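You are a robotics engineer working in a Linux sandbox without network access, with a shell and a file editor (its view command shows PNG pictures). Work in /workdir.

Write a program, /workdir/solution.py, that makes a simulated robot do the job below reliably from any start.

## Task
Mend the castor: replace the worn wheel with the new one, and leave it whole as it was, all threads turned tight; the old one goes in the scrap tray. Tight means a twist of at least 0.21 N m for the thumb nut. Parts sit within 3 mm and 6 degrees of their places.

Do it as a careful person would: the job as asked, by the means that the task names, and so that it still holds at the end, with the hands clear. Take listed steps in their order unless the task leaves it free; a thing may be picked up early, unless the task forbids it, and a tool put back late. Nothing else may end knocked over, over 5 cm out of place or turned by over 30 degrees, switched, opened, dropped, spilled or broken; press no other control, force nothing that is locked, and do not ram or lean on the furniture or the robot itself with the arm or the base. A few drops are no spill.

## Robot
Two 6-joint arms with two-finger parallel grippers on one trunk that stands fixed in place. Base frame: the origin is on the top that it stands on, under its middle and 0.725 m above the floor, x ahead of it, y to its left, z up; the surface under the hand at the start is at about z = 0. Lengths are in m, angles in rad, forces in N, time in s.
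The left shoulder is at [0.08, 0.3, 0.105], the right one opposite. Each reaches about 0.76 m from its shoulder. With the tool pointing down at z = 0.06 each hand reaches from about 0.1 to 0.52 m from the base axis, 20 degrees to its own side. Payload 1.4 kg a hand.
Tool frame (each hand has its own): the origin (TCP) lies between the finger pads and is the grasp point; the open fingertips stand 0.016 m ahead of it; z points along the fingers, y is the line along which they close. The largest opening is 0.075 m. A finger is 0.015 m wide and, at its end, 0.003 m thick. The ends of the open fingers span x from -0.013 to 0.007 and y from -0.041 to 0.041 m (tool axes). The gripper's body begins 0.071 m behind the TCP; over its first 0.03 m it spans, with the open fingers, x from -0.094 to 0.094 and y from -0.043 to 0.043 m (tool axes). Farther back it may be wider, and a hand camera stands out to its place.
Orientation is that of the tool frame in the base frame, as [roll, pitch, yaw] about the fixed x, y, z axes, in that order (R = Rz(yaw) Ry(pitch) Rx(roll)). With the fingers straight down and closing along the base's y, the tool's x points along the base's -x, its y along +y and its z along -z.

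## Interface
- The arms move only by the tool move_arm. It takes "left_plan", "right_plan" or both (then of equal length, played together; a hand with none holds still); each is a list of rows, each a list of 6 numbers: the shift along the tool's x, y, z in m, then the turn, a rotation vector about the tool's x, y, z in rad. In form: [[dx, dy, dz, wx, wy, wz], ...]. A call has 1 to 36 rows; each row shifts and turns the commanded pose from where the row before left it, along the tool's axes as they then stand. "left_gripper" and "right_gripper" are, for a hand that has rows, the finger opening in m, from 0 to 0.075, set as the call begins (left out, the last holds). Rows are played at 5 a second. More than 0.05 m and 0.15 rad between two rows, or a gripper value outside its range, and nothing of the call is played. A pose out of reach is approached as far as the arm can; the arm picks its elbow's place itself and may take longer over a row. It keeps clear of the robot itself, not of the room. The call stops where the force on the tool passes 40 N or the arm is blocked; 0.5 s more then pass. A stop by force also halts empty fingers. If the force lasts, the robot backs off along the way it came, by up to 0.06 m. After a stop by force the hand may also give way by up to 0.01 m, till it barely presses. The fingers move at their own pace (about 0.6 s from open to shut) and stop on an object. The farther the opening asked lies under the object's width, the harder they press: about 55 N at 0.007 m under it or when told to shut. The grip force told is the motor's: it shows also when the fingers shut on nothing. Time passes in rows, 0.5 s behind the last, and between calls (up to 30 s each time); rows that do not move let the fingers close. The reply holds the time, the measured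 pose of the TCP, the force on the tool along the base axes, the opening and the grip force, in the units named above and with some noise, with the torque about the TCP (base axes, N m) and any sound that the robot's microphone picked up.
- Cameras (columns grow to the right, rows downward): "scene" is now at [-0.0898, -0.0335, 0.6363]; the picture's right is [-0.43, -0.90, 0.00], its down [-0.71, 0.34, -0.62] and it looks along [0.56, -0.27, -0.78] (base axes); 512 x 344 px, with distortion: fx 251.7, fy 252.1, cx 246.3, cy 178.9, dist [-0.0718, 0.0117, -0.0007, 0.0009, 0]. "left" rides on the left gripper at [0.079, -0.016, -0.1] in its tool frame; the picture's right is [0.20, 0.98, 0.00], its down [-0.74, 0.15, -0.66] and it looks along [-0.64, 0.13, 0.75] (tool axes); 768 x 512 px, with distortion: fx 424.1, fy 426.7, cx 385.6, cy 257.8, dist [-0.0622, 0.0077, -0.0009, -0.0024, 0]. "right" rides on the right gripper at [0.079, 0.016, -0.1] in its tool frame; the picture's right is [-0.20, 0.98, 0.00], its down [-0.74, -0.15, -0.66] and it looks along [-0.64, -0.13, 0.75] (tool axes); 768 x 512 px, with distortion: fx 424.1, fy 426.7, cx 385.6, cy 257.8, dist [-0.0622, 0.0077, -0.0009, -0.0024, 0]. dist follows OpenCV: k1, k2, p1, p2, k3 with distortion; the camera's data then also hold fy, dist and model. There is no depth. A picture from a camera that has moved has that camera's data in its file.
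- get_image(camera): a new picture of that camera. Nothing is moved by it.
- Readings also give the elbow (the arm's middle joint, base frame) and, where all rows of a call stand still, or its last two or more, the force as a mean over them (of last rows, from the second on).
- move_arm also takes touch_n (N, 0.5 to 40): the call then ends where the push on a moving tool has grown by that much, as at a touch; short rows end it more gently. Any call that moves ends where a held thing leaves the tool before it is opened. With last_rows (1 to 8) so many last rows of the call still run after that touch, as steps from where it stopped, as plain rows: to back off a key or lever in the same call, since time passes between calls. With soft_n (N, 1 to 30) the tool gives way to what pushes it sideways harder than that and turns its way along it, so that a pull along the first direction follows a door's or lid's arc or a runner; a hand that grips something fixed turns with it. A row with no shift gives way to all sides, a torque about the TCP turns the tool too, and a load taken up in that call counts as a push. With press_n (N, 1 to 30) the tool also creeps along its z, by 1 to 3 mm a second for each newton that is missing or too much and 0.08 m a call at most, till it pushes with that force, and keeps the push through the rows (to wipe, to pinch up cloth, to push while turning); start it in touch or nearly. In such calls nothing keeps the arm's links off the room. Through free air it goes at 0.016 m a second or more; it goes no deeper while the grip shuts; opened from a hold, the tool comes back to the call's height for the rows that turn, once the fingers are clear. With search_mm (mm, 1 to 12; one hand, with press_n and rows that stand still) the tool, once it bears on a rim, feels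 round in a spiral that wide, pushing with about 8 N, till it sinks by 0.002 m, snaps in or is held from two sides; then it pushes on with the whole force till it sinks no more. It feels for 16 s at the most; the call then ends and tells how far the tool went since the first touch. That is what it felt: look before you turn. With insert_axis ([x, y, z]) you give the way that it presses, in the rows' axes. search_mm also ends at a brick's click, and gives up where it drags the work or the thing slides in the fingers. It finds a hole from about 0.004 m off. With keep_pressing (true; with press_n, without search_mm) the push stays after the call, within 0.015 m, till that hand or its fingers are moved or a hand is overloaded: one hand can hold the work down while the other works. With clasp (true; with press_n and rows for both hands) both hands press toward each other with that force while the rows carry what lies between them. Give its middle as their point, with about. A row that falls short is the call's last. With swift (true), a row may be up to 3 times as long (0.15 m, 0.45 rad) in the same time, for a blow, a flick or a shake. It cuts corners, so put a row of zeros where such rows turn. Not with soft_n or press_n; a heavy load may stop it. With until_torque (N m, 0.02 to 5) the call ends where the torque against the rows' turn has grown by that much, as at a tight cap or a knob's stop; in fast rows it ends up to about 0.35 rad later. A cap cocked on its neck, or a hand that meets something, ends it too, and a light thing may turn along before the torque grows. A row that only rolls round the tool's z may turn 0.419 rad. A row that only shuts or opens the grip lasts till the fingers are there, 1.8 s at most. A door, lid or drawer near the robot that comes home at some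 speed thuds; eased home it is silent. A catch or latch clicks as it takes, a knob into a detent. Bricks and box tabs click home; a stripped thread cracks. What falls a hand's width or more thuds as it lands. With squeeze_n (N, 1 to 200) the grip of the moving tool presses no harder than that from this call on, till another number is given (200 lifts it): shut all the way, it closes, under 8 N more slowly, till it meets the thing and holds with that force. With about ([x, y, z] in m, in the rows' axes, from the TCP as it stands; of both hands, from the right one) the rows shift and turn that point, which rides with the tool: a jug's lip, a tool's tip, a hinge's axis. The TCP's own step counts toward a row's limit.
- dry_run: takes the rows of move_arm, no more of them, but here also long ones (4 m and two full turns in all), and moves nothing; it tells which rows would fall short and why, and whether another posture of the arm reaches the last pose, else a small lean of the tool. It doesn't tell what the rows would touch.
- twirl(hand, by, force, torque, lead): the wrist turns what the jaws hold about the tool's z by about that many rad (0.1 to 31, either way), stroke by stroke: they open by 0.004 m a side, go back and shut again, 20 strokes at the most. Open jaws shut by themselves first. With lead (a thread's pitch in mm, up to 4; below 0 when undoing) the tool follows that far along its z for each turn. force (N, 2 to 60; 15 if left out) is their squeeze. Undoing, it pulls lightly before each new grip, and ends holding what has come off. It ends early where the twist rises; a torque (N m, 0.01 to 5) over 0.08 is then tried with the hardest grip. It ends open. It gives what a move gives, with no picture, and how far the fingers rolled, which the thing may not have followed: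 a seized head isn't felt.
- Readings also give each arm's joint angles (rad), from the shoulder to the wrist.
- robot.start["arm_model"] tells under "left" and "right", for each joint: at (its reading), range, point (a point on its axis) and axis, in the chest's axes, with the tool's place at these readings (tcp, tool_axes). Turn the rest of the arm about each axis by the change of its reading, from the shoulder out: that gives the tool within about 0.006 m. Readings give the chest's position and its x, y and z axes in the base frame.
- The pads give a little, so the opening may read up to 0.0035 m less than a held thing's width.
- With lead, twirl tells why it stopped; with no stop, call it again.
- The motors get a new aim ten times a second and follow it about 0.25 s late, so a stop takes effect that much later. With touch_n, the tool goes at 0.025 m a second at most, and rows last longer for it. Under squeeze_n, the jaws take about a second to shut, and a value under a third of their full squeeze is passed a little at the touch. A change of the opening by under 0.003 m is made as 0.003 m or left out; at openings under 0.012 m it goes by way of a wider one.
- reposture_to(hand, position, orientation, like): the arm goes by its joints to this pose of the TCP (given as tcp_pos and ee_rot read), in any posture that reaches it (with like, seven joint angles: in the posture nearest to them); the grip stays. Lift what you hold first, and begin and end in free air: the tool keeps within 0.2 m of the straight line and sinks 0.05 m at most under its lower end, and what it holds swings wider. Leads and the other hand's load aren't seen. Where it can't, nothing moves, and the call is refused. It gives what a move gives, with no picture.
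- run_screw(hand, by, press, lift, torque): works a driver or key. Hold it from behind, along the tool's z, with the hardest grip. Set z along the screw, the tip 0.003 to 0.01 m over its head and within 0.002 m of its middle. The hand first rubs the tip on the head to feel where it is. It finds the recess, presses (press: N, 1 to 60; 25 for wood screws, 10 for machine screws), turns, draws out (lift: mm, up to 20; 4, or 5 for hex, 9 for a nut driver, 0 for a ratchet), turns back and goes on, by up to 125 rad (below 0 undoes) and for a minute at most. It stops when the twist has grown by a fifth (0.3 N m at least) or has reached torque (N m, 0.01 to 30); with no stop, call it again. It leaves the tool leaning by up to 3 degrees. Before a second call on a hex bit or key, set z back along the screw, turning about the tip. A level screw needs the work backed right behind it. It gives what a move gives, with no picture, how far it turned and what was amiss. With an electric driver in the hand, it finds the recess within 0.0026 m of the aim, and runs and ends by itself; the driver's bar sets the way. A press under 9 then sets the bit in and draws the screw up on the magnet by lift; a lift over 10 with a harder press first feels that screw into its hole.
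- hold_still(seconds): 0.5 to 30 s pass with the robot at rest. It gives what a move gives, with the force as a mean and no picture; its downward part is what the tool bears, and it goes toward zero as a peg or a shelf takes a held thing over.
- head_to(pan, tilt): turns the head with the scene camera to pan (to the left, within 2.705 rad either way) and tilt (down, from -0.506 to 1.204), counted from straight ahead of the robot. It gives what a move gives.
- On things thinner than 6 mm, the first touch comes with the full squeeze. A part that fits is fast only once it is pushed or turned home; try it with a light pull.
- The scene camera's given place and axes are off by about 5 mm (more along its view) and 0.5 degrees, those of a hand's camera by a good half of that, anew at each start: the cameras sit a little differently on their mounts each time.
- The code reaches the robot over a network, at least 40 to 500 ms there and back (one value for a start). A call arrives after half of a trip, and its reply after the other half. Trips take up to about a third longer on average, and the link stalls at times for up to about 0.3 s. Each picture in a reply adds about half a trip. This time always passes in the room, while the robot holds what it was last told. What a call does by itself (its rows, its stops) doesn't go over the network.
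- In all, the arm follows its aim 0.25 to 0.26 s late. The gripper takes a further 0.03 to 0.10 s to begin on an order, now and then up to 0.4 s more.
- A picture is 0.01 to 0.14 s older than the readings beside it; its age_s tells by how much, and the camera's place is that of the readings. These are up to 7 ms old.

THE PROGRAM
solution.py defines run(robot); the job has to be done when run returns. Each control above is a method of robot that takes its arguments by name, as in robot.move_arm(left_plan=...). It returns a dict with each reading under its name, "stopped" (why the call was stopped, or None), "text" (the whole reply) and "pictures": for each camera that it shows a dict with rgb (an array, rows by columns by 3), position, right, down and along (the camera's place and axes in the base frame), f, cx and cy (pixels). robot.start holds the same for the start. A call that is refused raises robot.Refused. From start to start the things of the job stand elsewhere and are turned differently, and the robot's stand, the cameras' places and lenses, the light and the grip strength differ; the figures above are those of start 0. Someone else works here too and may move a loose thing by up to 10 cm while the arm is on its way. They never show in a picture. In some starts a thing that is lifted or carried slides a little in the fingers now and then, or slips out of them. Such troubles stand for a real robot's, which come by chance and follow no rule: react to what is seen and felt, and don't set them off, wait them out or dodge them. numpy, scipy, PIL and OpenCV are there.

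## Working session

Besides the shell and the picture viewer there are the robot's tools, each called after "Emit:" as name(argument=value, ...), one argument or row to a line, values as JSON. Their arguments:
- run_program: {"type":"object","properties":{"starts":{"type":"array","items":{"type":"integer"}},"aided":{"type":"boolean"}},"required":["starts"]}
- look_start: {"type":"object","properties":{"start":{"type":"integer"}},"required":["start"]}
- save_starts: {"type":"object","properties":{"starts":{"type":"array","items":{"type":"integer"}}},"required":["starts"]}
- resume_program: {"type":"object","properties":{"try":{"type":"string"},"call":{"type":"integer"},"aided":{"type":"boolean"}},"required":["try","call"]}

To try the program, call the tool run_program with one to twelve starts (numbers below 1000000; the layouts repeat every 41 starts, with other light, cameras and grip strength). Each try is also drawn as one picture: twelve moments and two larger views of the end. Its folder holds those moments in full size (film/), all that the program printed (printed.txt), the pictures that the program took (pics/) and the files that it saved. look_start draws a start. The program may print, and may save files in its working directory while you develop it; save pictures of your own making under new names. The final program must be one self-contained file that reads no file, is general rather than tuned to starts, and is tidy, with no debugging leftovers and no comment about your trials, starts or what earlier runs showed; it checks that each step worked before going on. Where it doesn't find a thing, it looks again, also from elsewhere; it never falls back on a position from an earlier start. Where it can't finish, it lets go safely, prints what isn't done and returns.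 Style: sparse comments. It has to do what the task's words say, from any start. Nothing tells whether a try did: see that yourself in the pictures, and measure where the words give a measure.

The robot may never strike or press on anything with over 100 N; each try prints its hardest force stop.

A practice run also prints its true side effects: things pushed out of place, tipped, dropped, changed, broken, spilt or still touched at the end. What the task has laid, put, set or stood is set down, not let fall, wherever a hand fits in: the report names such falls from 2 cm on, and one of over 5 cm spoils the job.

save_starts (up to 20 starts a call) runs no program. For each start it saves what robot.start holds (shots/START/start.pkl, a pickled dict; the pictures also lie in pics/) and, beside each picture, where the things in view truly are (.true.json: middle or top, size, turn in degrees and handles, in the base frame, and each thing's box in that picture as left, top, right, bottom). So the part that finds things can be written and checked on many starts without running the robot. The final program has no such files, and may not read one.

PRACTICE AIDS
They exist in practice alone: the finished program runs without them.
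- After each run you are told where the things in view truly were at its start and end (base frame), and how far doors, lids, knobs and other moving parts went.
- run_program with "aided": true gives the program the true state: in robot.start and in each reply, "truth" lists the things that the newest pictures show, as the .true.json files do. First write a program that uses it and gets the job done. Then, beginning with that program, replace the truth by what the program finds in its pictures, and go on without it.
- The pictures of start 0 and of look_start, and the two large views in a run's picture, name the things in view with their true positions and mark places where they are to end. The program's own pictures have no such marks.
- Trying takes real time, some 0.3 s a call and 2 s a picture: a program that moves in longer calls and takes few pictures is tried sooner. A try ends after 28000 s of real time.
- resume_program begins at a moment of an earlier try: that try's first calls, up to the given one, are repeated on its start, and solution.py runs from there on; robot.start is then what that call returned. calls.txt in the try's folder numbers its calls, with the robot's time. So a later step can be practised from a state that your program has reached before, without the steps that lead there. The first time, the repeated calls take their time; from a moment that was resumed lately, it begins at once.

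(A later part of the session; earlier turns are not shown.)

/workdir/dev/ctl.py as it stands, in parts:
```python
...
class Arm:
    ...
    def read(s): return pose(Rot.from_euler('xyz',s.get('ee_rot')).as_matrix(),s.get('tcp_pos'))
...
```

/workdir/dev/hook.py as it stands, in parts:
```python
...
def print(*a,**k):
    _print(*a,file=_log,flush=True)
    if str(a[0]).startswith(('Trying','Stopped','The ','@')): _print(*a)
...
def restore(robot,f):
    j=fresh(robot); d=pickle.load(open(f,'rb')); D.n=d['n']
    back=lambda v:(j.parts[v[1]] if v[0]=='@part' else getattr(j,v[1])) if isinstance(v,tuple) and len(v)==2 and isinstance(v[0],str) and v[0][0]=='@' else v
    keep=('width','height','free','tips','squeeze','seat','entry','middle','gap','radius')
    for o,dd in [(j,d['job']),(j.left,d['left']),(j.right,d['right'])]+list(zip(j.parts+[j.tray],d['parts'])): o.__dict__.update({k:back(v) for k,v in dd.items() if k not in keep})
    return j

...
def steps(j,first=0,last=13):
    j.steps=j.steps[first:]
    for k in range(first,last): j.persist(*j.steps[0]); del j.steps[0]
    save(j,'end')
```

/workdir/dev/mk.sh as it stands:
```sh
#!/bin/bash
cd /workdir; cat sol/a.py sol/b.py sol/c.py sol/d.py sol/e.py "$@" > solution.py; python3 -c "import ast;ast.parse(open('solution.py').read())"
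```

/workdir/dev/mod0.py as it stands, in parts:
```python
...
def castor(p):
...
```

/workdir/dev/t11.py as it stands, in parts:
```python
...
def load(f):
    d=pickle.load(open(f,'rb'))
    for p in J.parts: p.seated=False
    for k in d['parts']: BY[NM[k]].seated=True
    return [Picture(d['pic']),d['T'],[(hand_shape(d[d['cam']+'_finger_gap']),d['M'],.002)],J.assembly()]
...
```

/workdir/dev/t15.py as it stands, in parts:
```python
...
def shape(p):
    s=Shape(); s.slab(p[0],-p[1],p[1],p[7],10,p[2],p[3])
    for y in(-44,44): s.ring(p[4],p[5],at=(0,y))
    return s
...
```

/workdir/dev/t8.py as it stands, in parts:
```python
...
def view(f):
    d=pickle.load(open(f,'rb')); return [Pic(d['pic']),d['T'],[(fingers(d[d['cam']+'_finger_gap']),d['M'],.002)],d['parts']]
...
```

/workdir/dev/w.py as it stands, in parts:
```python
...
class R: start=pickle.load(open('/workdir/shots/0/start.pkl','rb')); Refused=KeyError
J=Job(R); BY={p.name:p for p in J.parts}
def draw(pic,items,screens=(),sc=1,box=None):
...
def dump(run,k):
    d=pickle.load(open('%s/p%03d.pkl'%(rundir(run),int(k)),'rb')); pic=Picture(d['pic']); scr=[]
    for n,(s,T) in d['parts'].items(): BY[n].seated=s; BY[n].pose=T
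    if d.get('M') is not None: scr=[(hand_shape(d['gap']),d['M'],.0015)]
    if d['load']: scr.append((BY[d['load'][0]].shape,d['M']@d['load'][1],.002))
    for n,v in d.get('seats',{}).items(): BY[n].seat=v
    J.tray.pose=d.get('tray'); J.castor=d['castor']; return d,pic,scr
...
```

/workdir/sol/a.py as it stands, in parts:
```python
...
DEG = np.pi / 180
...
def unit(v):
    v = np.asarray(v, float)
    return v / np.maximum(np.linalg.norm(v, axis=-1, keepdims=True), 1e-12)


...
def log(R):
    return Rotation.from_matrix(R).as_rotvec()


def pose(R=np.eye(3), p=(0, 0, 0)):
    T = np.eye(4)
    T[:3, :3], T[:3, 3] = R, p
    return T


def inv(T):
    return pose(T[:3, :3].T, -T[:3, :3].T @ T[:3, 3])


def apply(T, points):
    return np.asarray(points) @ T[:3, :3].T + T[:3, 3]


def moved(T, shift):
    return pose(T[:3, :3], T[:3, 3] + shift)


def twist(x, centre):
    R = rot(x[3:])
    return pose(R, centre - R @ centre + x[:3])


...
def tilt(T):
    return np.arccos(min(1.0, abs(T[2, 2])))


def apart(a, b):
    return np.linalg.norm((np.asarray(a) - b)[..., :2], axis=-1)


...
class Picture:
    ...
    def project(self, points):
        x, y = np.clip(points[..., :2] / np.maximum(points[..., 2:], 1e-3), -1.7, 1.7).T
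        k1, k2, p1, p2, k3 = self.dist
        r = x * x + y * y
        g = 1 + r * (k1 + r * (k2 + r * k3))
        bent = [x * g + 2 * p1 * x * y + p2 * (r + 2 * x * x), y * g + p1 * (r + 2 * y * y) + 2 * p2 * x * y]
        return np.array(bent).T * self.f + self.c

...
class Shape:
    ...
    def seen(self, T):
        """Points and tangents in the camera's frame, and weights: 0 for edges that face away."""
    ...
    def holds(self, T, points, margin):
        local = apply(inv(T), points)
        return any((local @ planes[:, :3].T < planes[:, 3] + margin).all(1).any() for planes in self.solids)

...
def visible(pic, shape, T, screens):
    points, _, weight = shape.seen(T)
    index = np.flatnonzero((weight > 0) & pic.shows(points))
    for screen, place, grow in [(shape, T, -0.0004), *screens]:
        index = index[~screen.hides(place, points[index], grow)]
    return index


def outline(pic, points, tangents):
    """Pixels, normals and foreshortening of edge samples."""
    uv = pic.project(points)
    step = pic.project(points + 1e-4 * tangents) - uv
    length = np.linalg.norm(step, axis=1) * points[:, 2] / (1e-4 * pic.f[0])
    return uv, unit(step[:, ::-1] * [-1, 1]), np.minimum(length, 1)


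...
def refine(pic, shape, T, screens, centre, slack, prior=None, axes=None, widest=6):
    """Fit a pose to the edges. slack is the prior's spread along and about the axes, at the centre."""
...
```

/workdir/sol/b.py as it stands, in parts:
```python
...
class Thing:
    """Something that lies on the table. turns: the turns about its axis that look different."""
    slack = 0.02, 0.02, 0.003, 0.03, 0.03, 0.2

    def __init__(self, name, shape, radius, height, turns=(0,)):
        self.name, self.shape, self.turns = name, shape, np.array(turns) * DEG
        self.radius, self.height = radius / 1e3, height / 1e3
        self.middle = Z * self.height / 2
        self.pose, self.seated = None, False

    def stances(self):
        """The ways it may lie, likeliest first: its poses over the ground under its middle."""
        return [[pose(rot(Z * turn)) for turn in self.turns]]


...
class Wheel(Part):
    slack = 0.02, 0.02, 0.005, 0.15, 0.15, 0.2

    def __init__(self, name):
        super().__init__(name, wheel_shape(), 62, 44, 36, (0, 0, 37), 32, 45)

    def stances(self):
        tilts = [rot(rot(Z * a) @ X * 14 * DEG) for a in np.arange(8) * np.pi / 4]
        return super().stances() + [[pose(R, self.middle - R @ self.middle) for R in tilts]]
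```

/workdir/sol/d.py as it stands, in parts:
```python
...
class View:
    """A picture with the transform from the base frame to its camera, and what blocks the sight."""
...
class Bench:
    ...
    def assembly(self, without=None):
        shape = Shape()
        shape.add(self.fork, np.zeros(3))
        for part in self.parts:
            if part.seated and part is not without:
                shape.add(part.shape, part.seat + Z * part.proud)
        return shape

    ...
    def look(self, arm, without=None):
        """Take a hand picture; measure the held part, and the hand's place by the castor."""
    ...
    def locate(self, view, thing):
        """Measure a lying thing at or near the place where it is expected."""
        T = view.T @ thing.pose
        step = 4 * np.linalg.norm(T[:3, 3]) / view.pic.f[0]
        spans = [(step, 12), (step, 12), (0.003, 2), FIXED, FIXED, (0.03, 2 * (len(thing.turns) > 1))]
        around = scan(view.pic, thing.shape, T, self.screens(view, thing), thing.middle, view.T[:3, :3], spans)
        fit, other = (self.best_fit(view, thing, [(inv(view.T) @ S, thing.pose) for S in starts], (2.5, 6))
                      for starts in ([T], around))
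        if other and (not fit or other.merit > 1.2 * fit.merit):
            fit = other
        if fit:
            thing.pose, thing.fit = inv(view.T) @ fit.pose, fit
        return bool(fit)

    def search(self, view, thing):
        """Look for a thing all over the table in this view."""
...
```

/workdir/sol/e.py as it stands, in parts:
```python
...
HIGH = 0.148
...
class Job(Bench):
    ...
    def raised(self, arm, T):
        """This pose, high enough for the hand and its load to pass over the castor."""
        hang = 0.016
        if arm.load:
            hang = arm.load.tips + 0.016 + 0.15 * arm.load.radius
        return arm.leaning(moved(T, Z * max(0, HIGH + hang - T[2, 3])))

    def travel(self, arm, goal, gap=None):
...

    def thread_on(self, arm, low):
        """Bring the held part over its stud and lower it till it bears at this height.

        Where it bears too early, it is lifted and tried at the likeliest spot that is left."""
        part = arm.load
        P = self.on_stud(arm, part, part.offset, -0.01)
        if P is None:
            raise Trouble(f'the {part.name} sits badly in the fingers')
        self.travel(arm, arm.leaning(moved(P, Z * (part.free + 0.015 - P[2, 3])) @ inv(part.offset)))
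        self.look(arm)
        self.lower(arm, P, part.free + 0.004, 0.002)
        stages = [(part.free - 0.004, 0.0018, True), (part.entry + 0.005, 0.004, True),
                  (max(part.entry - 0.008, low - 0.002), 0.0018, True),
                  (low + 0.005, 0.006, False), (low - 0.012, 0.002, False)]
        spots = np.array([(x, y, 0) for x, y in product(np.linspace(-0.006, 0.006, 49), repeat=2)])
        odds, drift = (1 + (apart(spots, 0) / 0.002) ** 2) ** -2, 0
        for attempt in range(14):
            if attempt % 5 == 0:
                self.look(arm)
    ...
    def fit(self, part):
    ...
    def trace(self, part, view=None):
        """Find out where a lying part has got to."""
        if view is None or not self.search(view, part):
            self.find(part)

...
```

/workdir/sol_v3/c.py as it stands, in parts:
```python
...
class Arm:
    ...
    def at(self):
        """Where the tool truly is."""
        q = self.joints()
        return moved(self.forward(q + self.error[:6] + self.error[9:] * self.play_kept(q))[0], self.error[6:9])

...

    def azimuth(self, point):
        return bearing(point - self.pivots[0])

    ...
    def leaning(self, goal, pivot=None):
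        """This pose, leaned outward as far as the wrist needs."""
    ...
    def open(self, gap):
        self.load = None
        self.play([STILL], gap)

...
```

```bash
cd /workdir && cat > dev/t21.py <<'E'
import sys
sys.argv=['x']
exec(open('/workdir/dev/w.py').read().split("if __name__")[0])
np.set_printoptions(suppress=True,linewidth=200,precision=1)
ims=[]
for k in (3,4):
    d,pic,scr=dump('32_47',k)
    v=View(pic,d['T'],scr); w=J.new; P0=w.pose.copy()
    for f in (J.locate,J.search):
        w.pose=P0; print(f(v,w),w.fit.score,w.fit.hits,(w.pose[:3,3]-J.castor[:3,3])*1e3,np.degrees(w.pose[:2,2]))
        if f==J.locate: ims.append(draw(pic,[(w.shape,v.T@w.pose)],scr,1.8,(200,230,600,512)))
cv2.imwrite('/workdir/pics/m.png',np.hstack(ims))
E
python3 dev/t21.py; head -12 runs/032_start47/log.txt
```

```text
True 0.7836013888361358 412.9764280448105 [-13.9 471.1   5.3] [ 1.2 12.3]
True 0.7928835860938914 417.8408714985535 [-13.9 471.1   5.3] [ 1.2 12.3]
True 0.4603132982375917 224.24762730347572 [-13.8 475.5   1.7] [ 4.2 13.7]
True 0.8493682179112266 433.0566528985668 [-15.6 470.6   6.9] [ 1.1 12.4]
  search   new wheel 0.52/183 at [-16.6 478.9   0.8] tilt [ 8.6 12.3] hd 91.0
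  search   scrap tray 0.92/139 at [   5.5 -335.6   11.6] tilt [-1.5  0.6] hd 89.9
L0 l t37 sc 0.72/724 inn [-3.5  2.2 -1.5] 1.5 tcp [-45.3  13.9 214.4]
L1 l t42 sc 0.74/684 inn [ 1.   1.  -0.4] 0.5 tcp [-28.8   0.8 198.5]
L2 l t46 sc 0.73/737 inn [ 0.1 -1.5  0.5] 0.2 tcp [-29.2   0.1 200.3]
L3 l t51 sc 0.75/33 inn [0. 0. 0.] 0.0 tcp [-43.2 448.9 181. ]
  loc   new wheel NOT FOUND
  search   new wheel NOT FOUND
L4 l t60 sc 0.75/40 inn [-0.6  0.  -0.3] 0.3 tcp [ 10.5 398.  182.2]
  loc   new wheel 0.46/221 at [-13.5 476.1   0.9] tilt [ 4.  13.6] hd 92.0
  search   new wheel 0.85/431 at [-15.7 470.5   7. ] tilt [ 1.1 12.3] hd 88.5
L5 l t69 sc 0.79/37 inn [0. 0. 0.] 0.0 tcp [-41.7 441.  179.1]
```

View /workdir/pics/m.png

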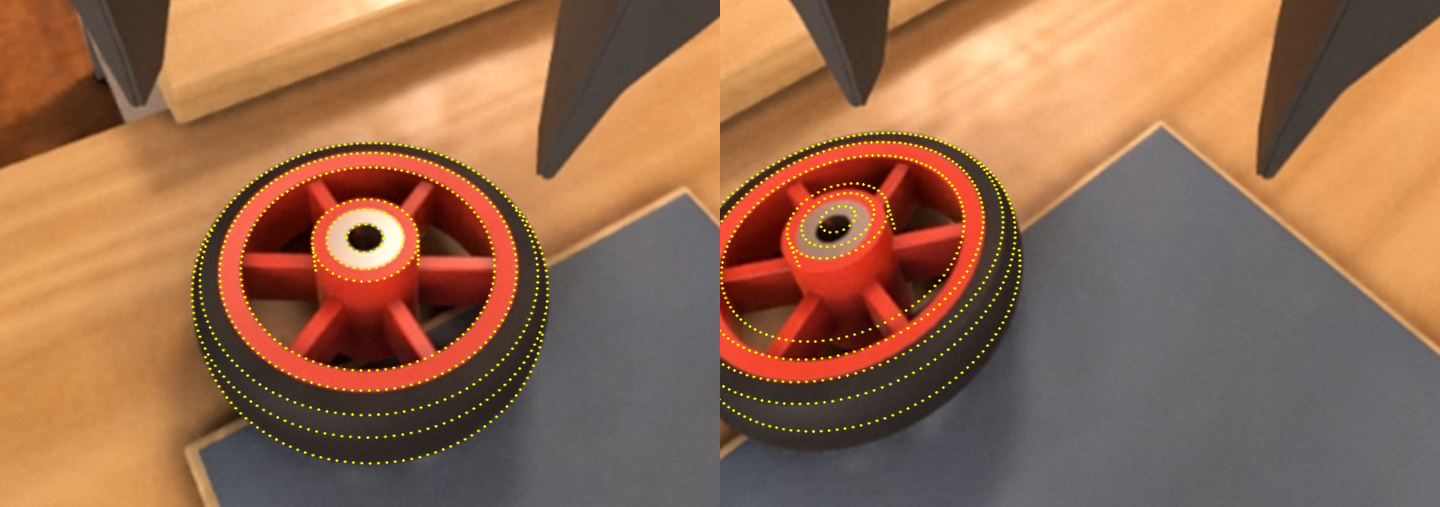

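```bash
cd /workdir && python3 - <<'E'
b=open('sol/b.py').read()
b=b.replace('''    slack = 0.02, 0.02, 0.003, 0.03, 0.03, 0.2
''','''    slack = 0.02, 0.02, 0.003, 0.03, 0.03, 0.2
    sure = 0.45
''')
b=b.replace('''    slack = 0.02, 0.02, 0.005, 0.15, 0.15, 0.2
''','''    slack = 0.02, 0.02, 0.005, 0.15, 0.15, 0.2
    sure = 0.58
''')
open('sol/b.py','w').write(b)
d=open('sol/d.py').read()
d=d.replace('''        if fit:
            thing.pose, thing.fit = inv(view.T) @ fit.pose, fit
        return bool(fit)
''','''        if not fit or fit.score < thing.sure:
            return False
        thing.pose, thing.fit = inv(view.T) @ fit.pose, fit
        return True
''')
open('sol/d.py','w').write(d)
e=open('sol/e.py').read()
e=e.replace('''        self.travel(arm, arm.leaning(moved(P, Z * (part.free + 0.015 - P[2, 3])) @ inv(part.offset)))
        self.look(arm)
''','''        hover = moved(P, Z * (part.free + 0.015 - P[2, 3]))
        if isinstance(part, Wheel):
            self.sidle(arm, hover @ inv(part.offset))
        self.travel(arm, arm.leaning(hover @ inv(part.offset)))
        self.look(arm)
''')
e=e.replace('''    def thread_on(self, arm, low):''','''    def sidle(self, arm, goal):
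        """Look at the castor from beside this pose, where a held wheel does not hide it."""
        side = np.sign(arm.azimuth(arm.at()[:3, 3]) - arm.azimuth(goal[:3, 3]))
        for distance in (0.12, 0.07):
            swing = side * distance / apart(goal[:3, 3], arm.pivots[0])
            self.travel(arm, self.raised(arm, twist(np.r_[0, 0, 0, Z * swing], arm.pivots[0]) @ goal))
            self.look(arm)

    def thread_on(self, arm, low):''')
open('sol/e.py','w').write(e)
E
cat dev/cn.sh dev/e14.py; for s in 104 105 113; do dev/cn.sh 032 $s | tr '\n' ';'; echo; done
```

```text
#!/bin/bash
# list call numbers of saved states: cn.sh RUN START
d=$(ls -d /workdir/runs/$(printf %03d $1)_start$2 | head -1)
python3 - $d <<'P'
import sys,os
d=sys.argv[1]; L=[l.split() for l in open(d+'/calls.txt') if l.strip()[0].isdigit()]
f=d+'/log.txt' if os.path.exists(d+'/log.txt') else d+'/printed.txt'
out=[]
for l in open(f):
    if l.startswith('SAVED'):
        _,n,t=l.split(); k=[i for i,c in enumerate(L) if c[3]!='get_image' and float(c[1])<=float(t)+.051][-1]; out.append('%s:%s'%(n,L[k][0]))
print(d.split('/')[-1],*out)
P

def run(robot):
    j=restore(robot,'/workdir/runs/029_start72/s6.state'); 
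    for p in j.parts: p.gripped=p.offset
    j.failed=[]
    for a in j.arms: a.snapped=False
    lower=Job.lower
    def low2(self,arm,P,low,step,steer=True):
        if steer and low>0.1: P=moved(P,np.array([0.0015,-0.0015,0]))
        return lower(self,arm,P,low,step,steer)
    Job.lower=low2
    Job.screw=lambda j,n: None
    steps(j,6,11)


ls: cannot access '/workdir/runs/026_start104': No such file or directory
Traceback (most recent call last):
  File "<stdin>", line 2, in <module>
IndexError: list index out of range
ls: cannot access '/workdir/runs/026_start105': No such file or directory
Traceback (most recent call last):
  File "<stdin>", line 2, in <module>
IndexError: list index out of range
ls: cannot access '/workdir/runs/026_start113': No such file or directory
Traceback (most recent call last):
  File "<stdin>", line 2, in <module>
IndexError: list index out of range
```

```bash
cd /workdir && for s in 104 105 113; do dev/cn.sh 32 $s; done; cat >> dev/hook.py <<'E'
def auto(robot,run):
    import glob
    c=robot.start['clock']; best=[]
    for f in glob.glob('/workdir/runs/%s_start*/log.txt'%run):
        for l in open(f):
            if l.startswith('SAVED'): _,n,t=l.split(); best.append((abs(float(t)-c),f[:-7]+n+'.state'))
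    print('@ restore',min(best),c); return restore(robot,min(best)[1])
E
cat > dev/e15.py <<'E'

def run(robot):
    j=auto(robot,'032')
    steps(j,6,7)
E
dev/mk.sh dev/hook.py dev/e15.py
```

```text
032_start104 s0:33 s1:62 s2:145 s3:239 s4:268 s5:297 s6:334 s7:437 s8:486 s9:528 s10:624 s11:726 s12:770
032_start105 s0:33 s1:59 s2:146 s3:231 s4:257 s5:284 s6:325 r51:478 s7:609 s8:657 s9:717 s10:811 s11:907 s12:951
032_start113 s0:32 s1:60 s2:147 s3:230 s4:255 s5:281 s6:318 r52:465 s7:545 s8:615 s9:661 s10:752 s11:849 s12:892
```

Emit:
resume_program(
  try="032_start113",
  call=318,
  aided=true,
)

```text
start 113: the program ran to its end; ended at 659 s after 167 calls; force stops 0; side effects: none; picture: runs/033_start113/film.png
truly, at the start (base frame, m): new wheel middle [0.28, 0.358, 0.028], turned -105.0 degrees; side plate middle [0.3, -0.159, 0.099], turned -90.0 degrees; thumb nut middle [0.3, -0.203, 0.111], turned -90.0 degrees; thumb nut middle [0.3, -0.115, 0.111], turned -90.0 degrees; yellow axle cap middle [0.3, -0.115, 0.126], turned -90.0 degrees; worn wheel middle [0.3, -0.115, 0.059], turned -90.0 degrees; castor fork in its holder middle [0.3, -0.178, 0.068], turned -90.0 degrees; scrap tray middle [0.31, -0.45, 0.023], turned -90.0 degrees; repair board middle [0.32, -0.115, 0.005], turned -90.0 degrees; castor leaflet middle [0.58, -0.083, 0.133], turned -82.0 degrees; yut throwing stick middle [0.43, 0.582, 0.046], turned -90.0 degrees; yut throwing stick middle [0.43, 0.614, 0.046], turned -90.0 degrees; game tray middle [0.43, 0.63, 0.05], turned -180.0 degrees; yut throwing stick middle [0.43, 0.646, 0.046], turned -90.0 degrees; yut throwing stick middle [0.43, 0.678, 0.046], turned -90.0 degrees; new year envelope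 middle [0.65, 0.65, 0.036], its own corners [[0.597, 0.564, 0.035], [0.687, 0.556, 0.035], [0.703, 0.736, 0.035], [0.613, 0.744, 0.035]], 100% lying open
truly, at the end (base frame, m): new wheel middle [0.3, -0.115, 0.059], turned -177.0 degrees; side plate middle [0.154, -0.017, 0.005], turned -79.0 degrees; thumb nut middle [0.387, -0.316, 0.016], turned 92.0 degrees; thumb nut middle [0.261, 0.005, 0.016], turned -104.0 degrees; yellow axle cap middle [0.154, -0.135, 0.008], turned -6.0 degrees; worn wheel middle [0.308, -0.45, 0.035], turned -156.0 degrees; scrap tray top [0.31, -0.45, 0.013], turned -90.0 degrees; repair board middle [0.32, -0.115, 0.005], turned -90.0 degrees; castor fork in its holder middle [0.3, -0.177, 0.068], turned -90.0 degrees; scrap tray middle [0.31, -0.45, 0.023], turned -90.0 degrees; castor leaflet middle [0.58, -0.083, 0.133], turned -82.0 degrees; ginger sweet carton back flap middle [0.365, -0.745, 0.215], turned to 106.0 degrees (shut 0.0, open 108.0)
truly, parts that move: ginger sweet carton back flap turns from 0 (shut) to 108 (open) degrees: 106 at the start, 106 to 106 on the way, 106 at the end
@ restore (0.0, '/workdir/runs/032_start113/s6.state') 492.2
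```

Emit:
resume_program(
  try="032_start105",
  call=325,
  aided=true,
)

```text
start 105: the program ran to its end; ended at 598 s after 76 calls; force stops 0; side effects: none; picture: runs/034_start105/film.png
truly, at the start (base frame, m): new wheel middle [0.246, 0.391, 0.031], turned -125.0 degrees; side plate middle [0.3, -0.059, 0.099], turned -90.0 degrees; thumb nut middle [0.3, -0.103, 0.111], turned -90.0 degrees; thumb nut middle [0.3, -0.015, 0.111], turned -90.0 degrees; yellow axle cap middle [0.3, -0.015, 0.126], turned -90.0 degrees; worn wheel middle [0.3, -0.015, 0.059], turned -90.0 degrees; scrap tray top [0.31, -0.35, 0.013], turned -90.0 degrees; scrap tray middle [0.31, -0.35, 0.023], turned -90.0 degrees; castor fork in its holder middle [0.3, -0.078, 0.068], turned -90.0 degrees; castor leaflet middle [0.587, 0.078, 0.133], turned -93.0 degrees; repair board middle [0.32, -0.015, 0.005], turned -90.0 degrees; yut throwing stick middle [0.43, 0.682, 0.046], turned -90.0 degrees; yut throwing stick middle [0.43, 0.714, 0.046], turned -90.0 degrees; game tray middle [0.43, 0.73, 0.05], turned -180.0 degrees
truly, at the end (base frame, m): new wheel middle [0.3, -0.015, 0.059], turned 97.0 degrees; white spacer middle [0.281, 0.106, 0.015], turned -139.0 degrees; side plate middle [0.1, -0.116, 0.005], turned -44.0 degrees; thumb nut middle [0.389, -0.216, 0.016], turned 96.0 degrees; thumb nut middle [0.155, 0.003, 0.007], turned -71.0 degrees; yellow axle cap middle [0.173, -0.077, 0.008], turned -107.0 degrees; worn wheel middle [0.309, -0.364, 0.035], turned -153.0 degrees; scrap tray top [0.31, -0.35, 0.013], turned -90.0 degrees; repair board middle [0.32, -0.015, 0.005], turned -90.0 degrees; castor fork in its holder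 middle [0.3, -0.078, 0.068], turned -90.0 degrees; scrap tray middle [0.31, -0.35, 0.023], turned -90.0 degrees; castor leaflet middle [0.587, 0.078, 0.133], turned -93.0 degrees; ginger sweet carton back flap middle [0.365, -0.645, 0.215], turned to 106.0 degrees (shut 0.0, open 108.0); ginger sweet carton left flap middle [0.274, -0.78, 0.216], turned to 100.0 degrees (shut 0.0, open 108.0)
truly, parts that move: ginger sweet carton back flap turns from 0 (shut) to 108 (open) degrees: 106 at the start, 106 to 106 on the way, 106 at the end; ginger sweet carton left flap turns from 0 (shut) to 108 (open) degrees: 100 at the start, 100 to 100 on the way, 100 at the end
@ restore (0.0, '/workdir/runs/032_start105/s6.state') 517.0
```

```bash
cd /workdir && for r in 033_start113 034_start105; do echo == $r; grep -v "^  lower True\|^  lift\|^PARK" runs/$r/log.txt | cut -c1-175; done
```

```text
== 033_start113
@ restore (0.0, '/workdir/runs/032_start113/s6.state') 492.2
STEP 6 fit new wheel t492 real 287 cpu 1
SAVED s6 492.2
PLAN new wheel left lean 27.0 at [-27.9 466.1   8.4] yaw -0.6
L43 l t500 sc 0.14/4 inn [0. 0. 0.] 0.0 tcp [-32.6 476.1  80.3]
  loc   new wheel NOT FOUND
  search   new wheel 0.83/334 at [-23.  463.8   2.5] tilt [ 1.3 13.3] hd 93.9
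PLAN new wheel left lean 27.0 at [-23.  463.8   2.5] yaw -0.7
L44 l t511 sc 0.14/4 inn [0. 0. 0.] 0.0 tcp [-28.1 473.7  75.9]
  loc   new wheel 0.65/260 at [-24.6 463.2   3.9] tilt [ 1.4 13.4] hd 101.3
L45 l t514 sc 0.14/4 inn [0. 0. 0.] 0.0 tcp [-28.9 473.8  57.8]
  loc   new wheel 0.77/290 at [-23.2 464.3   2.6] tilt [ 1.3 13.3] hd 108.1
L46 l t517 sc 0.11/3 inn [0. 0. 0.] 0.0 tcp [-27.5 475.2  49.7]
  loc   new wheel 0.74/268 at [-22.2 464.8   2.2] tilt [ 1.2 13.2] hd 109.7
  picked gap 33.9 off [16.5  0.2 45.6]
L47 l t521 sc 0.09/1 inn [0. 0. 0.] 0.0 tcp [-26.8 474.5  49.5] | new wheel 0.84/299 off [15.9  0.3 46.7] at [-21.3 465.    1.4] tilt [ 1.  13.1]
L48 l t530 sc 0.70/95 inn [0.1 0.4 0.6] 0.2 tcp [ 88.   81.7 206.2] | new wheel 0.82/292 off [15.9  0.3 46.7] at [ 92.3  77.2 157.3] tilt [ 0.5 -0.2]
L49 l t533 sc 0.68/123 inn [0.5 0.4 0.7] 0.3 tcp [ 51.5  48.8 206. ] | new wheel 0.83/294 off [15.9  0.3 46.7] at [ 55.6  44.  157.1] tilt [ 0.1 -0.3]
L50 l t535 sc 0.73/59 inn [-1.2 -1.1 -0.1] 0.2 tcp [ -8.6   6.4 189.2] | new wheel 0.81/290 off [15.9  0.3 46.6] at [ -5.6   1.3 140.2] tilt [ 0.6 -0.7]
L51 l t540 sc 0.70/58 inn [0.9 0.3 0. ] 0.2 tcp [ -1.9   5.8 177.8] | new wheel 0.82/291 off [16.   0.3 46.6] at [  1.1   0.7 128.9] tilt [ 0.6 -0.6]
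  lower False -> [  0.5   0.3 128. ] F [ 2.5 -3.5  8.5]
  lower False -> [-1.9 -0.4 93.5] F [ 2.  -2.8 10. ]
  lower False -> [-2.1 -0.9 93.8] F [ 2.1 -1.1  9.7]
  lower False -> [-1.1 -0.7 93.7] F [ 0.7 -2.  10.8]
  lower False -> [-0.8 -2.2 93.6] F [ 1.5 -2.3  8.6]
L52 l t583 sc 0.69/72 inn [1.4 0.4 0.3] 0.1 tcp [ -3.4   5.5 145.9] | new wheel 0.81/290 off [16.   0.2 46.6] at [-0.2  0.1 97.1] tilt [ 0.4 -0.3]
  lower False -> [-0.3 -0.7 93.2] F [ 1.9 -1.5  9. ]
  lower False -> [-0.5 -0.8 93.8] F [ 2.8 -4.3  9. ]
  lower False -> [-1.5 -1.6 93.3] F [ 1.9 -3.5  8.4]
  lower False -> [-1.4 -1.6 93.2] F [ 2.9 -3.6  7.2]
  lower False -> [-1.7 -1.7 93.3] F [ 2.5 -4.2  8.1]
L53 l t626 sc 0.78/76 inn [-0.2  0.7 -1.2] 0.3 tcp [ -5.3   6.6 147.3] | new wheel 0.82/290 off [16.2  0.1 46.5] at [-1.8  0.5 98.6] tilt [0.1 0.4]
  lower False -> [-1.6 -1.  92.1] F [ 2.3 -2.9 10.4]
  lower False -> [ 0.7 -3.7 36. ] F [ 1.1 -3.   9.2]
L54 l t659 sc 0.77/441 inn [ 0.9  3.8 -0.3] 0.1 tcp [ -3.9   6.8 104.7]
  proud new wheel 0.0 0.84/292
     truth new wheel [ 0. -1. 59.] -177.0 0
     truth worn wheel [   8. -336.   35.] -156.0 0
SAVED end 659.2
== 034_start105
@ restore (0.0, '/workdir/runs/032_start105/s6.state') 517.0
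STEP 6 fit new wheel t517 real 289 cpu 1
SAVED s6 517.0
PLAN new wheel left lean 18.0 at [-60.5 401.5  10.1] yaw 60.0
L43 l t525 sc 0.51/19 inn [0. 0. 0.] 0.0 tcp [-60.1 396.8  82.5]
  loc   new wheel 0.82/337 at [-56.  402.    8.3] tilt [ 0.4 -0.7] hd 89.2
L44 l t528 sc 0.45/15 inn [0. 0. 0.] 0.0 tcp [-56.3 397.6  63.2]
  loc   new wheel 0.74/293 at [-55.2 401.8   7.6] tilt [ 0.5 -0.8] hd 93.1
L45 l t532 sc 0.54/18 inn [0. 0. 0.] 0.0 tcp [-55.5 396.6  55.4]
  loc   new wheel 0.79/305 at [-54.9 402.    7.7] tilt [ 0.4 -0.9] hd 97.7
  picked gap 34.4 off [11.4 -0.1 46.7]
L46 l t537 sc 0.98/13 inn [0. 0. 0.] 0.0 tcp [-54.8 397.5  55.5] | new wheel 0.79/297 off [10.4  0.3 47.4] at [-55.2 403.2   7.3] tilt [ 0.6 -0.7]
L47 l t546 sc 0.84/92 inn [ 2.7  2.8 -1.9] 0.3 tcp [ 76.3  98.4 201.4] | new wheel 0.82/309 off [10.3  0.3 47.5] at [ 80.1  96.2 152.9] tilt [ 0.7 -0.6]
L48 l t548 sc 0.75/173 inn [-1.2 -1.   1.4] 0.2 tcp [ 43.8  54.8 204.3] | new wheel 0.83/312 off [10.3  0.3 47.5] at [ 47.4  51.7 155.9] tilt [ 0.4 -0.2]
L49 l t551 sc 0.76/87 inn [-2.4 -0.8 -0.8] 0.3 tcp [ -7.4   5.  186.6] | new wheel 0.84/315 off [10.3  0.3 47.5] at [ -4.8   1.6 138.2] tilt [ 0.9 -0.6]
L50 l t555 sc 0.74/98 inn [ 0.5  0.7 -0.3] 0.1 tcp [ -3.3   4.9 176.7] | new wheel 0.84/314 off [10.3  0.3 47.5] at [ -0.5   1.5 128.2] tilt [ 0.6 -0.6]
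  lower False -> [-0.8  0.8 93.6] F [ 1.3 -0.8  8.1]
  lower False -> [ 0.4  0.3 93.2] F [ 1.8 -3.   8.1]
  lower False -> [ 0.  -2.8 36.9] F [ 2.1 -2.6  9.5]
L51 l t598 sc 0.78/461 inn [ 0.6  2.9 -0.2] 0.3 tcp [ -3.3   3.9 107.1]
  proud new wheel 0.0 0.84/306
     truth new wheel [ 0.  0. 59.] 97.0 0
     truth worn wheel [   9. -349.   35.] -153.0 0
SAVED end 598.0
```

```bash
cd /workdir && python3 dev/w.py 33_113 2 0.9 - 1 48 49 34_105:47 34_105:48
```

```text
(no output)
```

View /workdir/pics/m.png

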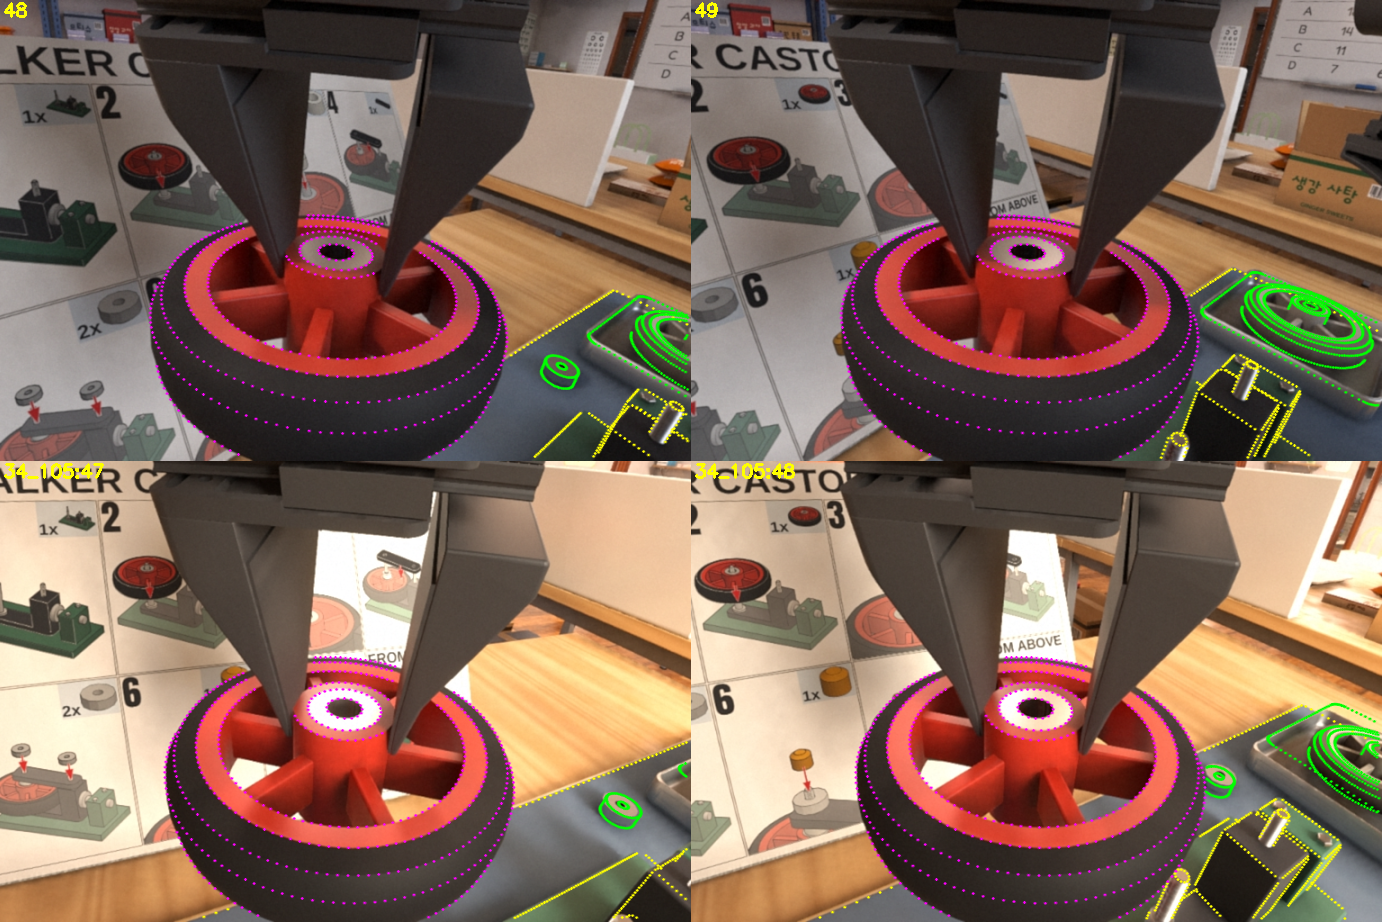

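```bash
cd /workdir && cat > dev/t26.py <<'E'
import sys
A=sys.argv[1:]; sys.argv=['x']
exec(open('/workdir/dev/w.py').read().split("if __name__")[0])
np.set_printoptions(suppress=True,linewidth=200,precision=1)
for a in A:
    d,pic,scr=dump(*a.split(':'))
    T=d['T']@d['castor']; shape=J.assembly(); centre=np.array([0,-.04,.08]); off=d['load'][1] if d['load'] else np.eye(4)
    f=refine(pic,shape,T,scr,centre,[.004]*3+[.015]*3)
    for _ in range(3): f=refine(pic,shape,f.pose,scr,centre,[.02]*3+[.1]*3,widest=2.5)
    H=inv(f.pose)@d['M']@off; H0=inv(T)@d['M']@off; cam=inv(f.pose)
    G=np.kron(np.eye(2),cam[:3,:3]); G[:3,3:]=np.cross(np.eye(3),H[:3,3]-centre)@cam[:3,:3]
    print(a,'%.2f/%d'%(f.score,f.hits),'believed',H0[:3,3]*1e3,'raw-bel',(H-H0)[:3,3]*1e3,np.degrees(log(H[:3,:3]@H0[:3,:3].T)),'sd',np.sqrt(np.diag(G@f.cov@G.T))[:3]*1e3)
E
python3 dev/t26.py 33_113:{48,49,50,51,52,53,54} 34_105:{47,48,49,50,51} 32_101:{47,48,49} 32_100:{47,48,49} 32_102:{47,48,49}; for s in 101 100 102 106 47 65 79 99; do grep -A12 "^STEP 7" -B9 runs/032_start$s/log.txt | grep -B4 "proud new" | grep "False\|^L" | cut -c1-90; done
```

```text
33_113:48 0.70/95 believed [ 92.9  76.5 157.3] raw-bel [0.2 1.2 0.5] [-0.1 -0.1 -0.1] sd [0.3 1.5 1.1]
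33_113:49 0.67/121 believed [ 56.   43.5 157.1] raw-bel [-0.2  3.5  2.5] [ 0.3 -0.  -0.1] sd [0.2 0.7 0.5]
33_113:50 0.76/57 believed [ -5.6   1.4 140.2] raw-bel [  2.3 -17.7  -1.1] [ 0.3  0.3 -0.1] sd [0.2 2.4 0.8]
33_113:51 0.72/57 believed [  1.1   0.7 128.9] raw-bel [ 1.4 -9.7 -1. ] [ 0.3 -0.  -0.1] sd [0.2 2.1 0.8]
33_113:52 0.70/74 believed [-0.2  0.1 97.1] raw-bel [ 0.4 -3.5 -0.9] [ 0.6  0.4 -0.2] sd [0.1 0.9 0.4]
33_113:53 0.77/76 believed [-1.8  0.5 98.6] raw-bel [ 0.1  2.6 -0.2] [ 0.  -0.  -0.1] sd [0.1 1.2 0.5]
33_113:54 0.77/440 believed [ -3.9   6.9 104.7] raw-bel [-0. -0.  0.] [-0. -0. -0.] sd [0.  0.1 0.1]
34_105:47 0.85/91 believed [ 80.6  95.7 152.9] raw-bel [-0.5  0.8  0.6] [-0.8  0.1 -0.5] sd [0.4 1.2 1.2]
34_105:48 0.75/173 believed [ 47.7  51.4 155.9] raw-bel [-0.9  2.1  1.7] [0.2 0.3 0.2] sd [0.1 0.4 0.3]
34_105:49 0.76/87 believed [ -4.8   1.6 138.2] raw-bel [ 0.3 -0.1 -0.7] [-0.1 -0.3  0. ] sd [0.1 0.3 0.4]
34_105:50 0.74/98 believed [ -0.5   1.5 128.2] raw-bel [-0.1  0.9 -0. ] [-0.1  0.  -0. ] sd [0.1 0.5 0.4]
34_105:51 0.78/460 believed [ -3.3   3.9 107.1] raw-bel [ 0. -0.  0.] [-0.1 -0.  -0. ] sd [0.  0.  0.1]
32_101:47 0.90/84 believed [ -0.5  -0.9 141.4] raw-bel [-0.4 -0.2  0.9] [-0.1 -0.  -0.1] sd [0.6 0.1 0.8]
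32_101:48 0.89/90 believed [ -0.5  -1.2 130.6] raw-bel [-0.6 -0.1  0.8] [-0.1  0.  -0.1] sd [0.5 0.1 0.7]
32_101:49 0.82/447 believed [ -0.7  -4.8 108.8] raw-bel [-0.2 -0.   0.1] [-0.   0.  -0.2] sd [0.1 0.  0.1]
32_100:47 0.80/88 believed [ -3.1  -0.4 139.5] raw-bel [ 0.1 -0.  -1.3] [-0.3 -0.2 -0.2] sd [0.1 0.4 0.4]
32_100:48 0.78/101 believed [ -0.1   1.1 130.1] raw-bel [ 0.1  0.4 -0.2] [-0.1  0.  -0.1] sd [0.1 0.4 0.3]
32_100:49 0.84/501 believed [ -2.6   2.9 109.9] raw-bel [ 0. -0.  0.] [-0. -0. -0.] sd [0.  0.  0.1]
32_102:47 0.79/111 believed [  0.2   3.3 137.3] raw-bel [ 0.2 -0.5 -0.9] [-0.3  0.2 -0.3] sd [0.1 0.3 0.3]
32_102:48 0.77/115 believed [  0.8   1.5 128.7] raw-bel [ 0.3 -0.1 -0.5] [-0.4  0.  -0.2] sd [0.1 0.3 0.3]
32_102:49 0.81/497 believed [ -2.4   2.6 107.9] raw-bel [-0. -0. -0.] [-0. -0. -0.] sd [0.  0.  0.1]
  lower False -> [-0.4  0.  35.7] F [1.6 2.4 9.5]
L49 r t572 sc 0.82/446 inn [ 1.  -1.   0.6] 0.4 tcp [ -0.7  -4.8 108.8]
  lower False -> [-0.8 -1.6 36.3] F [ 1.6 -3.1  8.9]
L49 l t587 sc 0.84/502 inn [1.2 2.4 0. ] 0.1 tcp [ -2.6   3.  109.9]
  lower False -> [ 0.9 -0.6 35.9] F [ 2.1 -2.4  9.6]
L49 l t587 sc 0.81/497 inn [-0.9  0.2  0.4] 0.3 tcp [ -2.4   2.6 107.9]
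  lower False -> [ 0.4 -1.1 35.8] F [-2.6  0.1  7.6]
L49 r t556 sc 0.77/459 inn [-0.5  0.4  0.4] 0.0 tcp [ -2.8  -2.7 108.7]
  lower False -> [-0.5 -1.4 36.2] F [ 2.8 -1.6 10.1]
L51 l t617 sc 0.76/485 inn [0.7 1.3 0. ] 0.4 tcp [ -2.9   2.  107.2]
  lower False -> [-0.3 -0.1 36.2] F [2.1 1.4 9.5]
L51 r t592 sc 0.80/450 inn [ 0.1 -0.3  0.4] 0.2 tcp [ -1.9  -1.6 108.5]
  lower False -> [ 0.3 -1.6 36.1] F [ 0.7 -4.1 10.3]
L49 l t607 sc 0.80/478 inn [ 0.3  1.6 -0.6] 0.3 tcp [ -1.8   3.6 106.5]
  lower False -> [ 0.6 -2.8 36.3] F [ 1.1 -1.1  8.3]
L49 l t600 sc 0.84/504 inn [-0.5  2.2 -0.2] 0.2 tcp [ -3.5   5.7 116.2]
```

```bash
cd /workdir && cat > dev/t27.py <<'E'
import sys
sys.argv=['x']
exec(open('/workdir/dev/w.py').read().split("if __name__")[0])
np.set_printoptions(suppress=True,linewidth=200,precision=1)
for run,k in (('33_113',51),('34_105',50),('32_104',51),('32_101',48),('32_65',50)):
    d,pic,scr=dump(run,k); arm=getattr(J,d['cam']); off=d['load'][1]; shape=J.assembly()
    H=inv(d['T'])@d['M']; W=H@off
    print(run,d['cam'],'lean',np.degrees(tilt(H)).round())
    for z in (.157,.105):
      for back in (0,.04,.08):
        out=[]
        for side in (-.10,-.07,-.04,.04,.07,.10):
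            r=W[:3,3]-arm.pivots[0]; r[2]=0
            G=twist(np.r_[0,0,0,Z*side/np.linalg.norm(r)],arm.pivots[0])@moved(H,Z*(z-W[2,3])-back*unit(r))
            T=d['M']@inv(G)@J.castor; i=visible(pic,shape,T,scr); P,t,w=(a[i] for a in shape.seen(T)); uv,n,l=outline(pic,P,t)
            c=(d['M']@off)[:3,3]; g=np.stack([((pic.project(P+1e-6*e)-uv)*n).sum(1) for e in (X,Y,Z)],1); Jm=np.hstack([g,np.cross(P-c,g)])/1e-6
            C=np.linalg.inv(Jm.T@(Jm*(w*l*.8)[:,None])/.64+np.eye(6))[:3,:3]; R=T[:3,:3].T; C=R@C@R.T
            hit=shape.holds(J.castor,apply(G@off,J.new.shape.edges[:,:3]),.012)
            out.append('%3d %.2f%s'%((w*l).sum(),np.sqrt(np.trace(C[:2,:2]))*1e3,'X' if hit else ' '))
        print('  z',z,'back',back,' | '.join(out))
E
python3 dev/t27.py
```

```text
33_113 left lean 26.0
  z 0.157 back 0  91 0.75  |  50 1.11  |  54 0.94  | 127 0.68  | 172 0.44  | 159 0.63 
  z 0.157 back 0.04  85 0.72  |  56 0.86  |  52 0.95  | 166 0.64  | 210 0.45  | 231 0.45 
  z 0.157 back 0.08  69 1.23  |  58 2.03  |  43 14.99  | 149 0.73  | 247 0.51  | 313 0.37 
  z 0.105 back 0 174 0.25  | 102 0.29X |  71 0.38  | 213 0.37  | 241 0.31X | 215 0.37 
  z 0.105 back 0.04 146 0.25  |  83 0.39X |  71 0.54X | 219 0.42X | 273 0.29  | 313 0.29 
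  z 0.105 back 0.08 114 0.35  |  78 1.54  |  67 1.92  | 247 0.39  | 293 0.35  | 355 0.25 
34_105 left lean 17.0
  z 0.157 back 0 146 0.36  |  87 0.60  |  82 0.62  | 185 0.36  | 224 0.32  | 180 0.47 
  z 0.157 back 0.04 111 0.47  |  70 1.24  |  60 1.38  | 199 0.45  | 250 0.34  | 324 0.31 
  z 0.157 back 0.08  87 0.82  |  46 11.34  |  49 12.66  | 228 0.42  | 259 0.41  | 355 0.28 
  z 0.105 back 0 202 0.19  | 126 0.21X |  84 0.34X | 227 0.30  | 273 0.24X | 167 0.38 
  z 0.105 back 0.04 164 0.22  | 110 0.29X |  64 0.98X | 239 0.32X | 308 0.25  | 310 0.19 
  z 0.105 back 0.08 139 0.34  | 118 1.26  |  92 1.08  | 241 0.37  | 340 0.23  | 374 0.22 
32_104 left lean 9.0
  z 0.157 back 0 183 0.24  | 117 0.36  |  86 0.64  | 243 0.29  | 305 0.23  | 266 0.28 
  z 0.157 back 0.04 115 0.44  |  94 0.64  |  55 1.21  | 249 0.34  | 309 0.28  | 401 0.19 
  z 0.157 back 0.08  63 2.77  |  58 125.63  |  58 9.32  | 228 0.42  | 319 0.30  | 396 0.24 
  z 0.105 back 0 193 0.30  | 119 0.24X |  90 0.36X | 273 0.23  | 313 0.16X | 232 0.22 
  z 0.105 back 0.04 148 0.31  | 129 0.25X |  87 0.74X | 255 0.28X | 338 0.20  | 338 0.17 
  z 0.105 back 0.08 128 0.33  | 122 1.18  | 108 0.90  | 239 0.43  | 347 0.25  | 400 0.19 
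32_101 right lean 14.0
  z 0.157 back 0  59 0.84  |  64 1.96  |  47 259.52  | 109 0.46  | 121 0.35  | 157 0.36 
  z 0.157 back 0.04 122 0.33  |  66 1.74  |  81 0.44  | 182 0.27  | 166 0.34  | 157 0.41 
  z 0.157 back 0.08 123 0.53  |  69 4.30  |  89 0.52  | 176 0.29  | 215 0.24  | 229 0.27 
  z 0.105 back 0  94 0.22X |  99 0.14X |  82 0.24X | 129 0.28  | 155 0.17X | 208 0.21 
  z 0.105 back 0.04 162 0.21  | 101 0.19X |  87 0.26X | 203 0.16X | 194 0.17X | 220 0.17 
  z 0.105 back 0.08 171 0.31  | 115 0.27  | 103 0.50X | 218 0.17  | 229 0.18  | 271 0.17 
32_65 right lean 12.0
  z 0.157 back 0  71 0.85  |  75 0.79  |  64 0.51  | 117 0.40  | 128 0.35  | 175 0.30 
  z 0.157 back 0.04 140 0.30  |  80 1.28  |  87 0.36  | 186 0.25  | 169 0.32  | 164 0.38 
  z 0.157 back 0.08 126 0.48  |  92 0.63  | 107 0.54  | 171 0.29  | 209 0.24  | 233 0.26 
  z 0.105 back 0 124 0.17X | 122 0.12X |  91 0.19X | 135 0.25  | 157 0.17X | 213 0.19 
  z 0.105 back 0.04 184 0.18  | 102 0.19X | 105 0.20X | 209 0.16X | 201 0.16X | 225 0.17 
  z 0.105 back 0.08 192 0.26  | 122 0.24  | 109 0.38X | 219 0.16  | 230 0.17  | 274 0.16 
```

```bash
cd /workdir && python3 - <<'E'
e=open('sol/e.py').read()
i=e.index('    def sidle('); j=e.index('    def thread_on(')
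e=e[:i]+'''    def sidle(self, arm, P):
        """Look at the castor with the held wheel beside the axle, where it does not hide it."""
        out = (P[:3, 3] - arm.pivots[0]) * [1, 1, 0]
        beside = twist(np.r_[0, 0, 0, Z * 0.1 / np.linalg.norm(out)], arm.pivots[0]) @ moved(P, -0.04 * unit(out))
        arm.allow_for_sag()
        for z in (HIGH, 0.105):
            self.travel(arm, arm.leaning(moved(beside, Z * (z - P[2, 3])) @ inv(arm.load.offset)))
            self.look(arm)

'''+e[j:]
e=e.replace('''        hover = moved(P, Z * (part.free + 0.015 - P[2, 3]))
        if isinstance(part, Wheel):
            self.sidle(arm, hover @ inv(part.offset))
        self.travel(arm, arm.leaning(hover @ inv(part.offset)))
''','''        if isinstance(part, Wheel):
            self.sidle(arm, P)
        self.travel(arm, arm.leaning(moved(P, Z * (part.free + 0.015 - P[2, 3])) @ inv(part.offset)))
''')
open('sol/e.py','w').write(e)
c=open('sol/c.py').read()
c=c.replace('''    def azimuth(self, point):''','''    def allow_for_sag(self):
        self.cov[:6, :6] += np.eye(6) * (0.4 * DEG) ** 2

    def azimuth(self, point):''')
open('sol/c.py','w').write(c)
E
dev/mk.sh dev/hook.py dev/e15.py
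```

```text
(no output)
```

Emit:
resume_program(
  try="032_start113",
  call=318,
  aided=true,
)

```text
start 113: the program ran to its end; ended at 590 s after 95 calls; force stops 0; side effects: none; picture: runs/035_start113/film.png
truly, at the start (base frame, m): new wheel middle [0.28, 0.358, 0.028], turned -105.0 degrees; side plate middle [0.3, -0.159, 0.099], turned -90.0 degrees; thumb nut middle [0.3, -0.203, 0.111], turned -90.0 degrees; thumb nut middle [0.3, -0.115, 0.111], turned -90.0 degrees; yellow axle cap middle [0.3, -0.115, 0.126], turned -90.0 degrees; worn wheel middle [0.3, -0.115, 0.059], turned -90.0 degrees; castor fork in its holder middle [0.3, -0.178, 0.068], turned -90.0 degrees; scrap tray middle [0.31, -0.45, 0.023], turned -90.0 degrees; repair board middle [0.32, -0.115, 0.005], turned -90.0 degrees; castor leaflet middle [0.58, -0.083, 0.133], turned -82.0 degrees; yut throwing stick middle [0.43, 0.582, 0.046], turned -90.0 degrees; yut throwing stick middle [0.43, 0.614, 0.046], turned -90.0 degrees; game tray middle [0.43, 0.63, 0.05], turned -180.0 degrees; yut throwing stick middle [0.43, 0.646, 0.046], turned -90.0 degrees; yut throwing stick middle [0.43, 0.678, 0.046], turned -90.0 degrees; new year envelope middle [0.65, 0.65, 0.036], its own corners [[0.597, 0.564, 0.035], [0.687, 0.556, 0.035], [0.703, 0.736, 0.035], [0.613, 0.744, 0.035]], 100% lying open
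truly, at the end (base frame, m): new wheel middle [0.3, -0.115, 0.059], turned -179.0 degrees; side plate middle [0.154, -0.017, 0.005], turned -79.0 degrees; thumb nut middle [0.387, -0.316, 0.016], turned 92.0 degrees; thumb nut middle [0.262, 0.005, 0.016], turned -104.0 degrees; yellow axle cap middle [0.154, -0.135, 0.008], turned -6.0 degrees; worn wheel middle [0.309, -0.45, 0.035], turned -156.0 degrees; scrap tray top [0.31, -0.45, 0.013], turned -90.0 degrees; repair board middle [0.32, -0.115, 0.005], turned -90.0 degrees; castor fork in its holder middle [0.3, -0.178, 0.068], turned -90.0 degrees; scrap tray middle [0.31, -0.45, 0.023], turned -90.0 degrees; castor leaflet middle [0.58, -0.083, 0.133], turned -82.0 degrees; ginger sweet carton back flap middle [0.365, -0.745, 0.215], turned to 106.0 degrees (shut 0.0, open 108.0)
truly, parts that move: ginger sweet carton back flap turns from 0 (shut) to 108 (open) degrees: 106 at the start, 106 to 106 on the way, 106 at the end
@ restore (0.0, '/workdir/runs/032_start113/s6.state') 492.2
```

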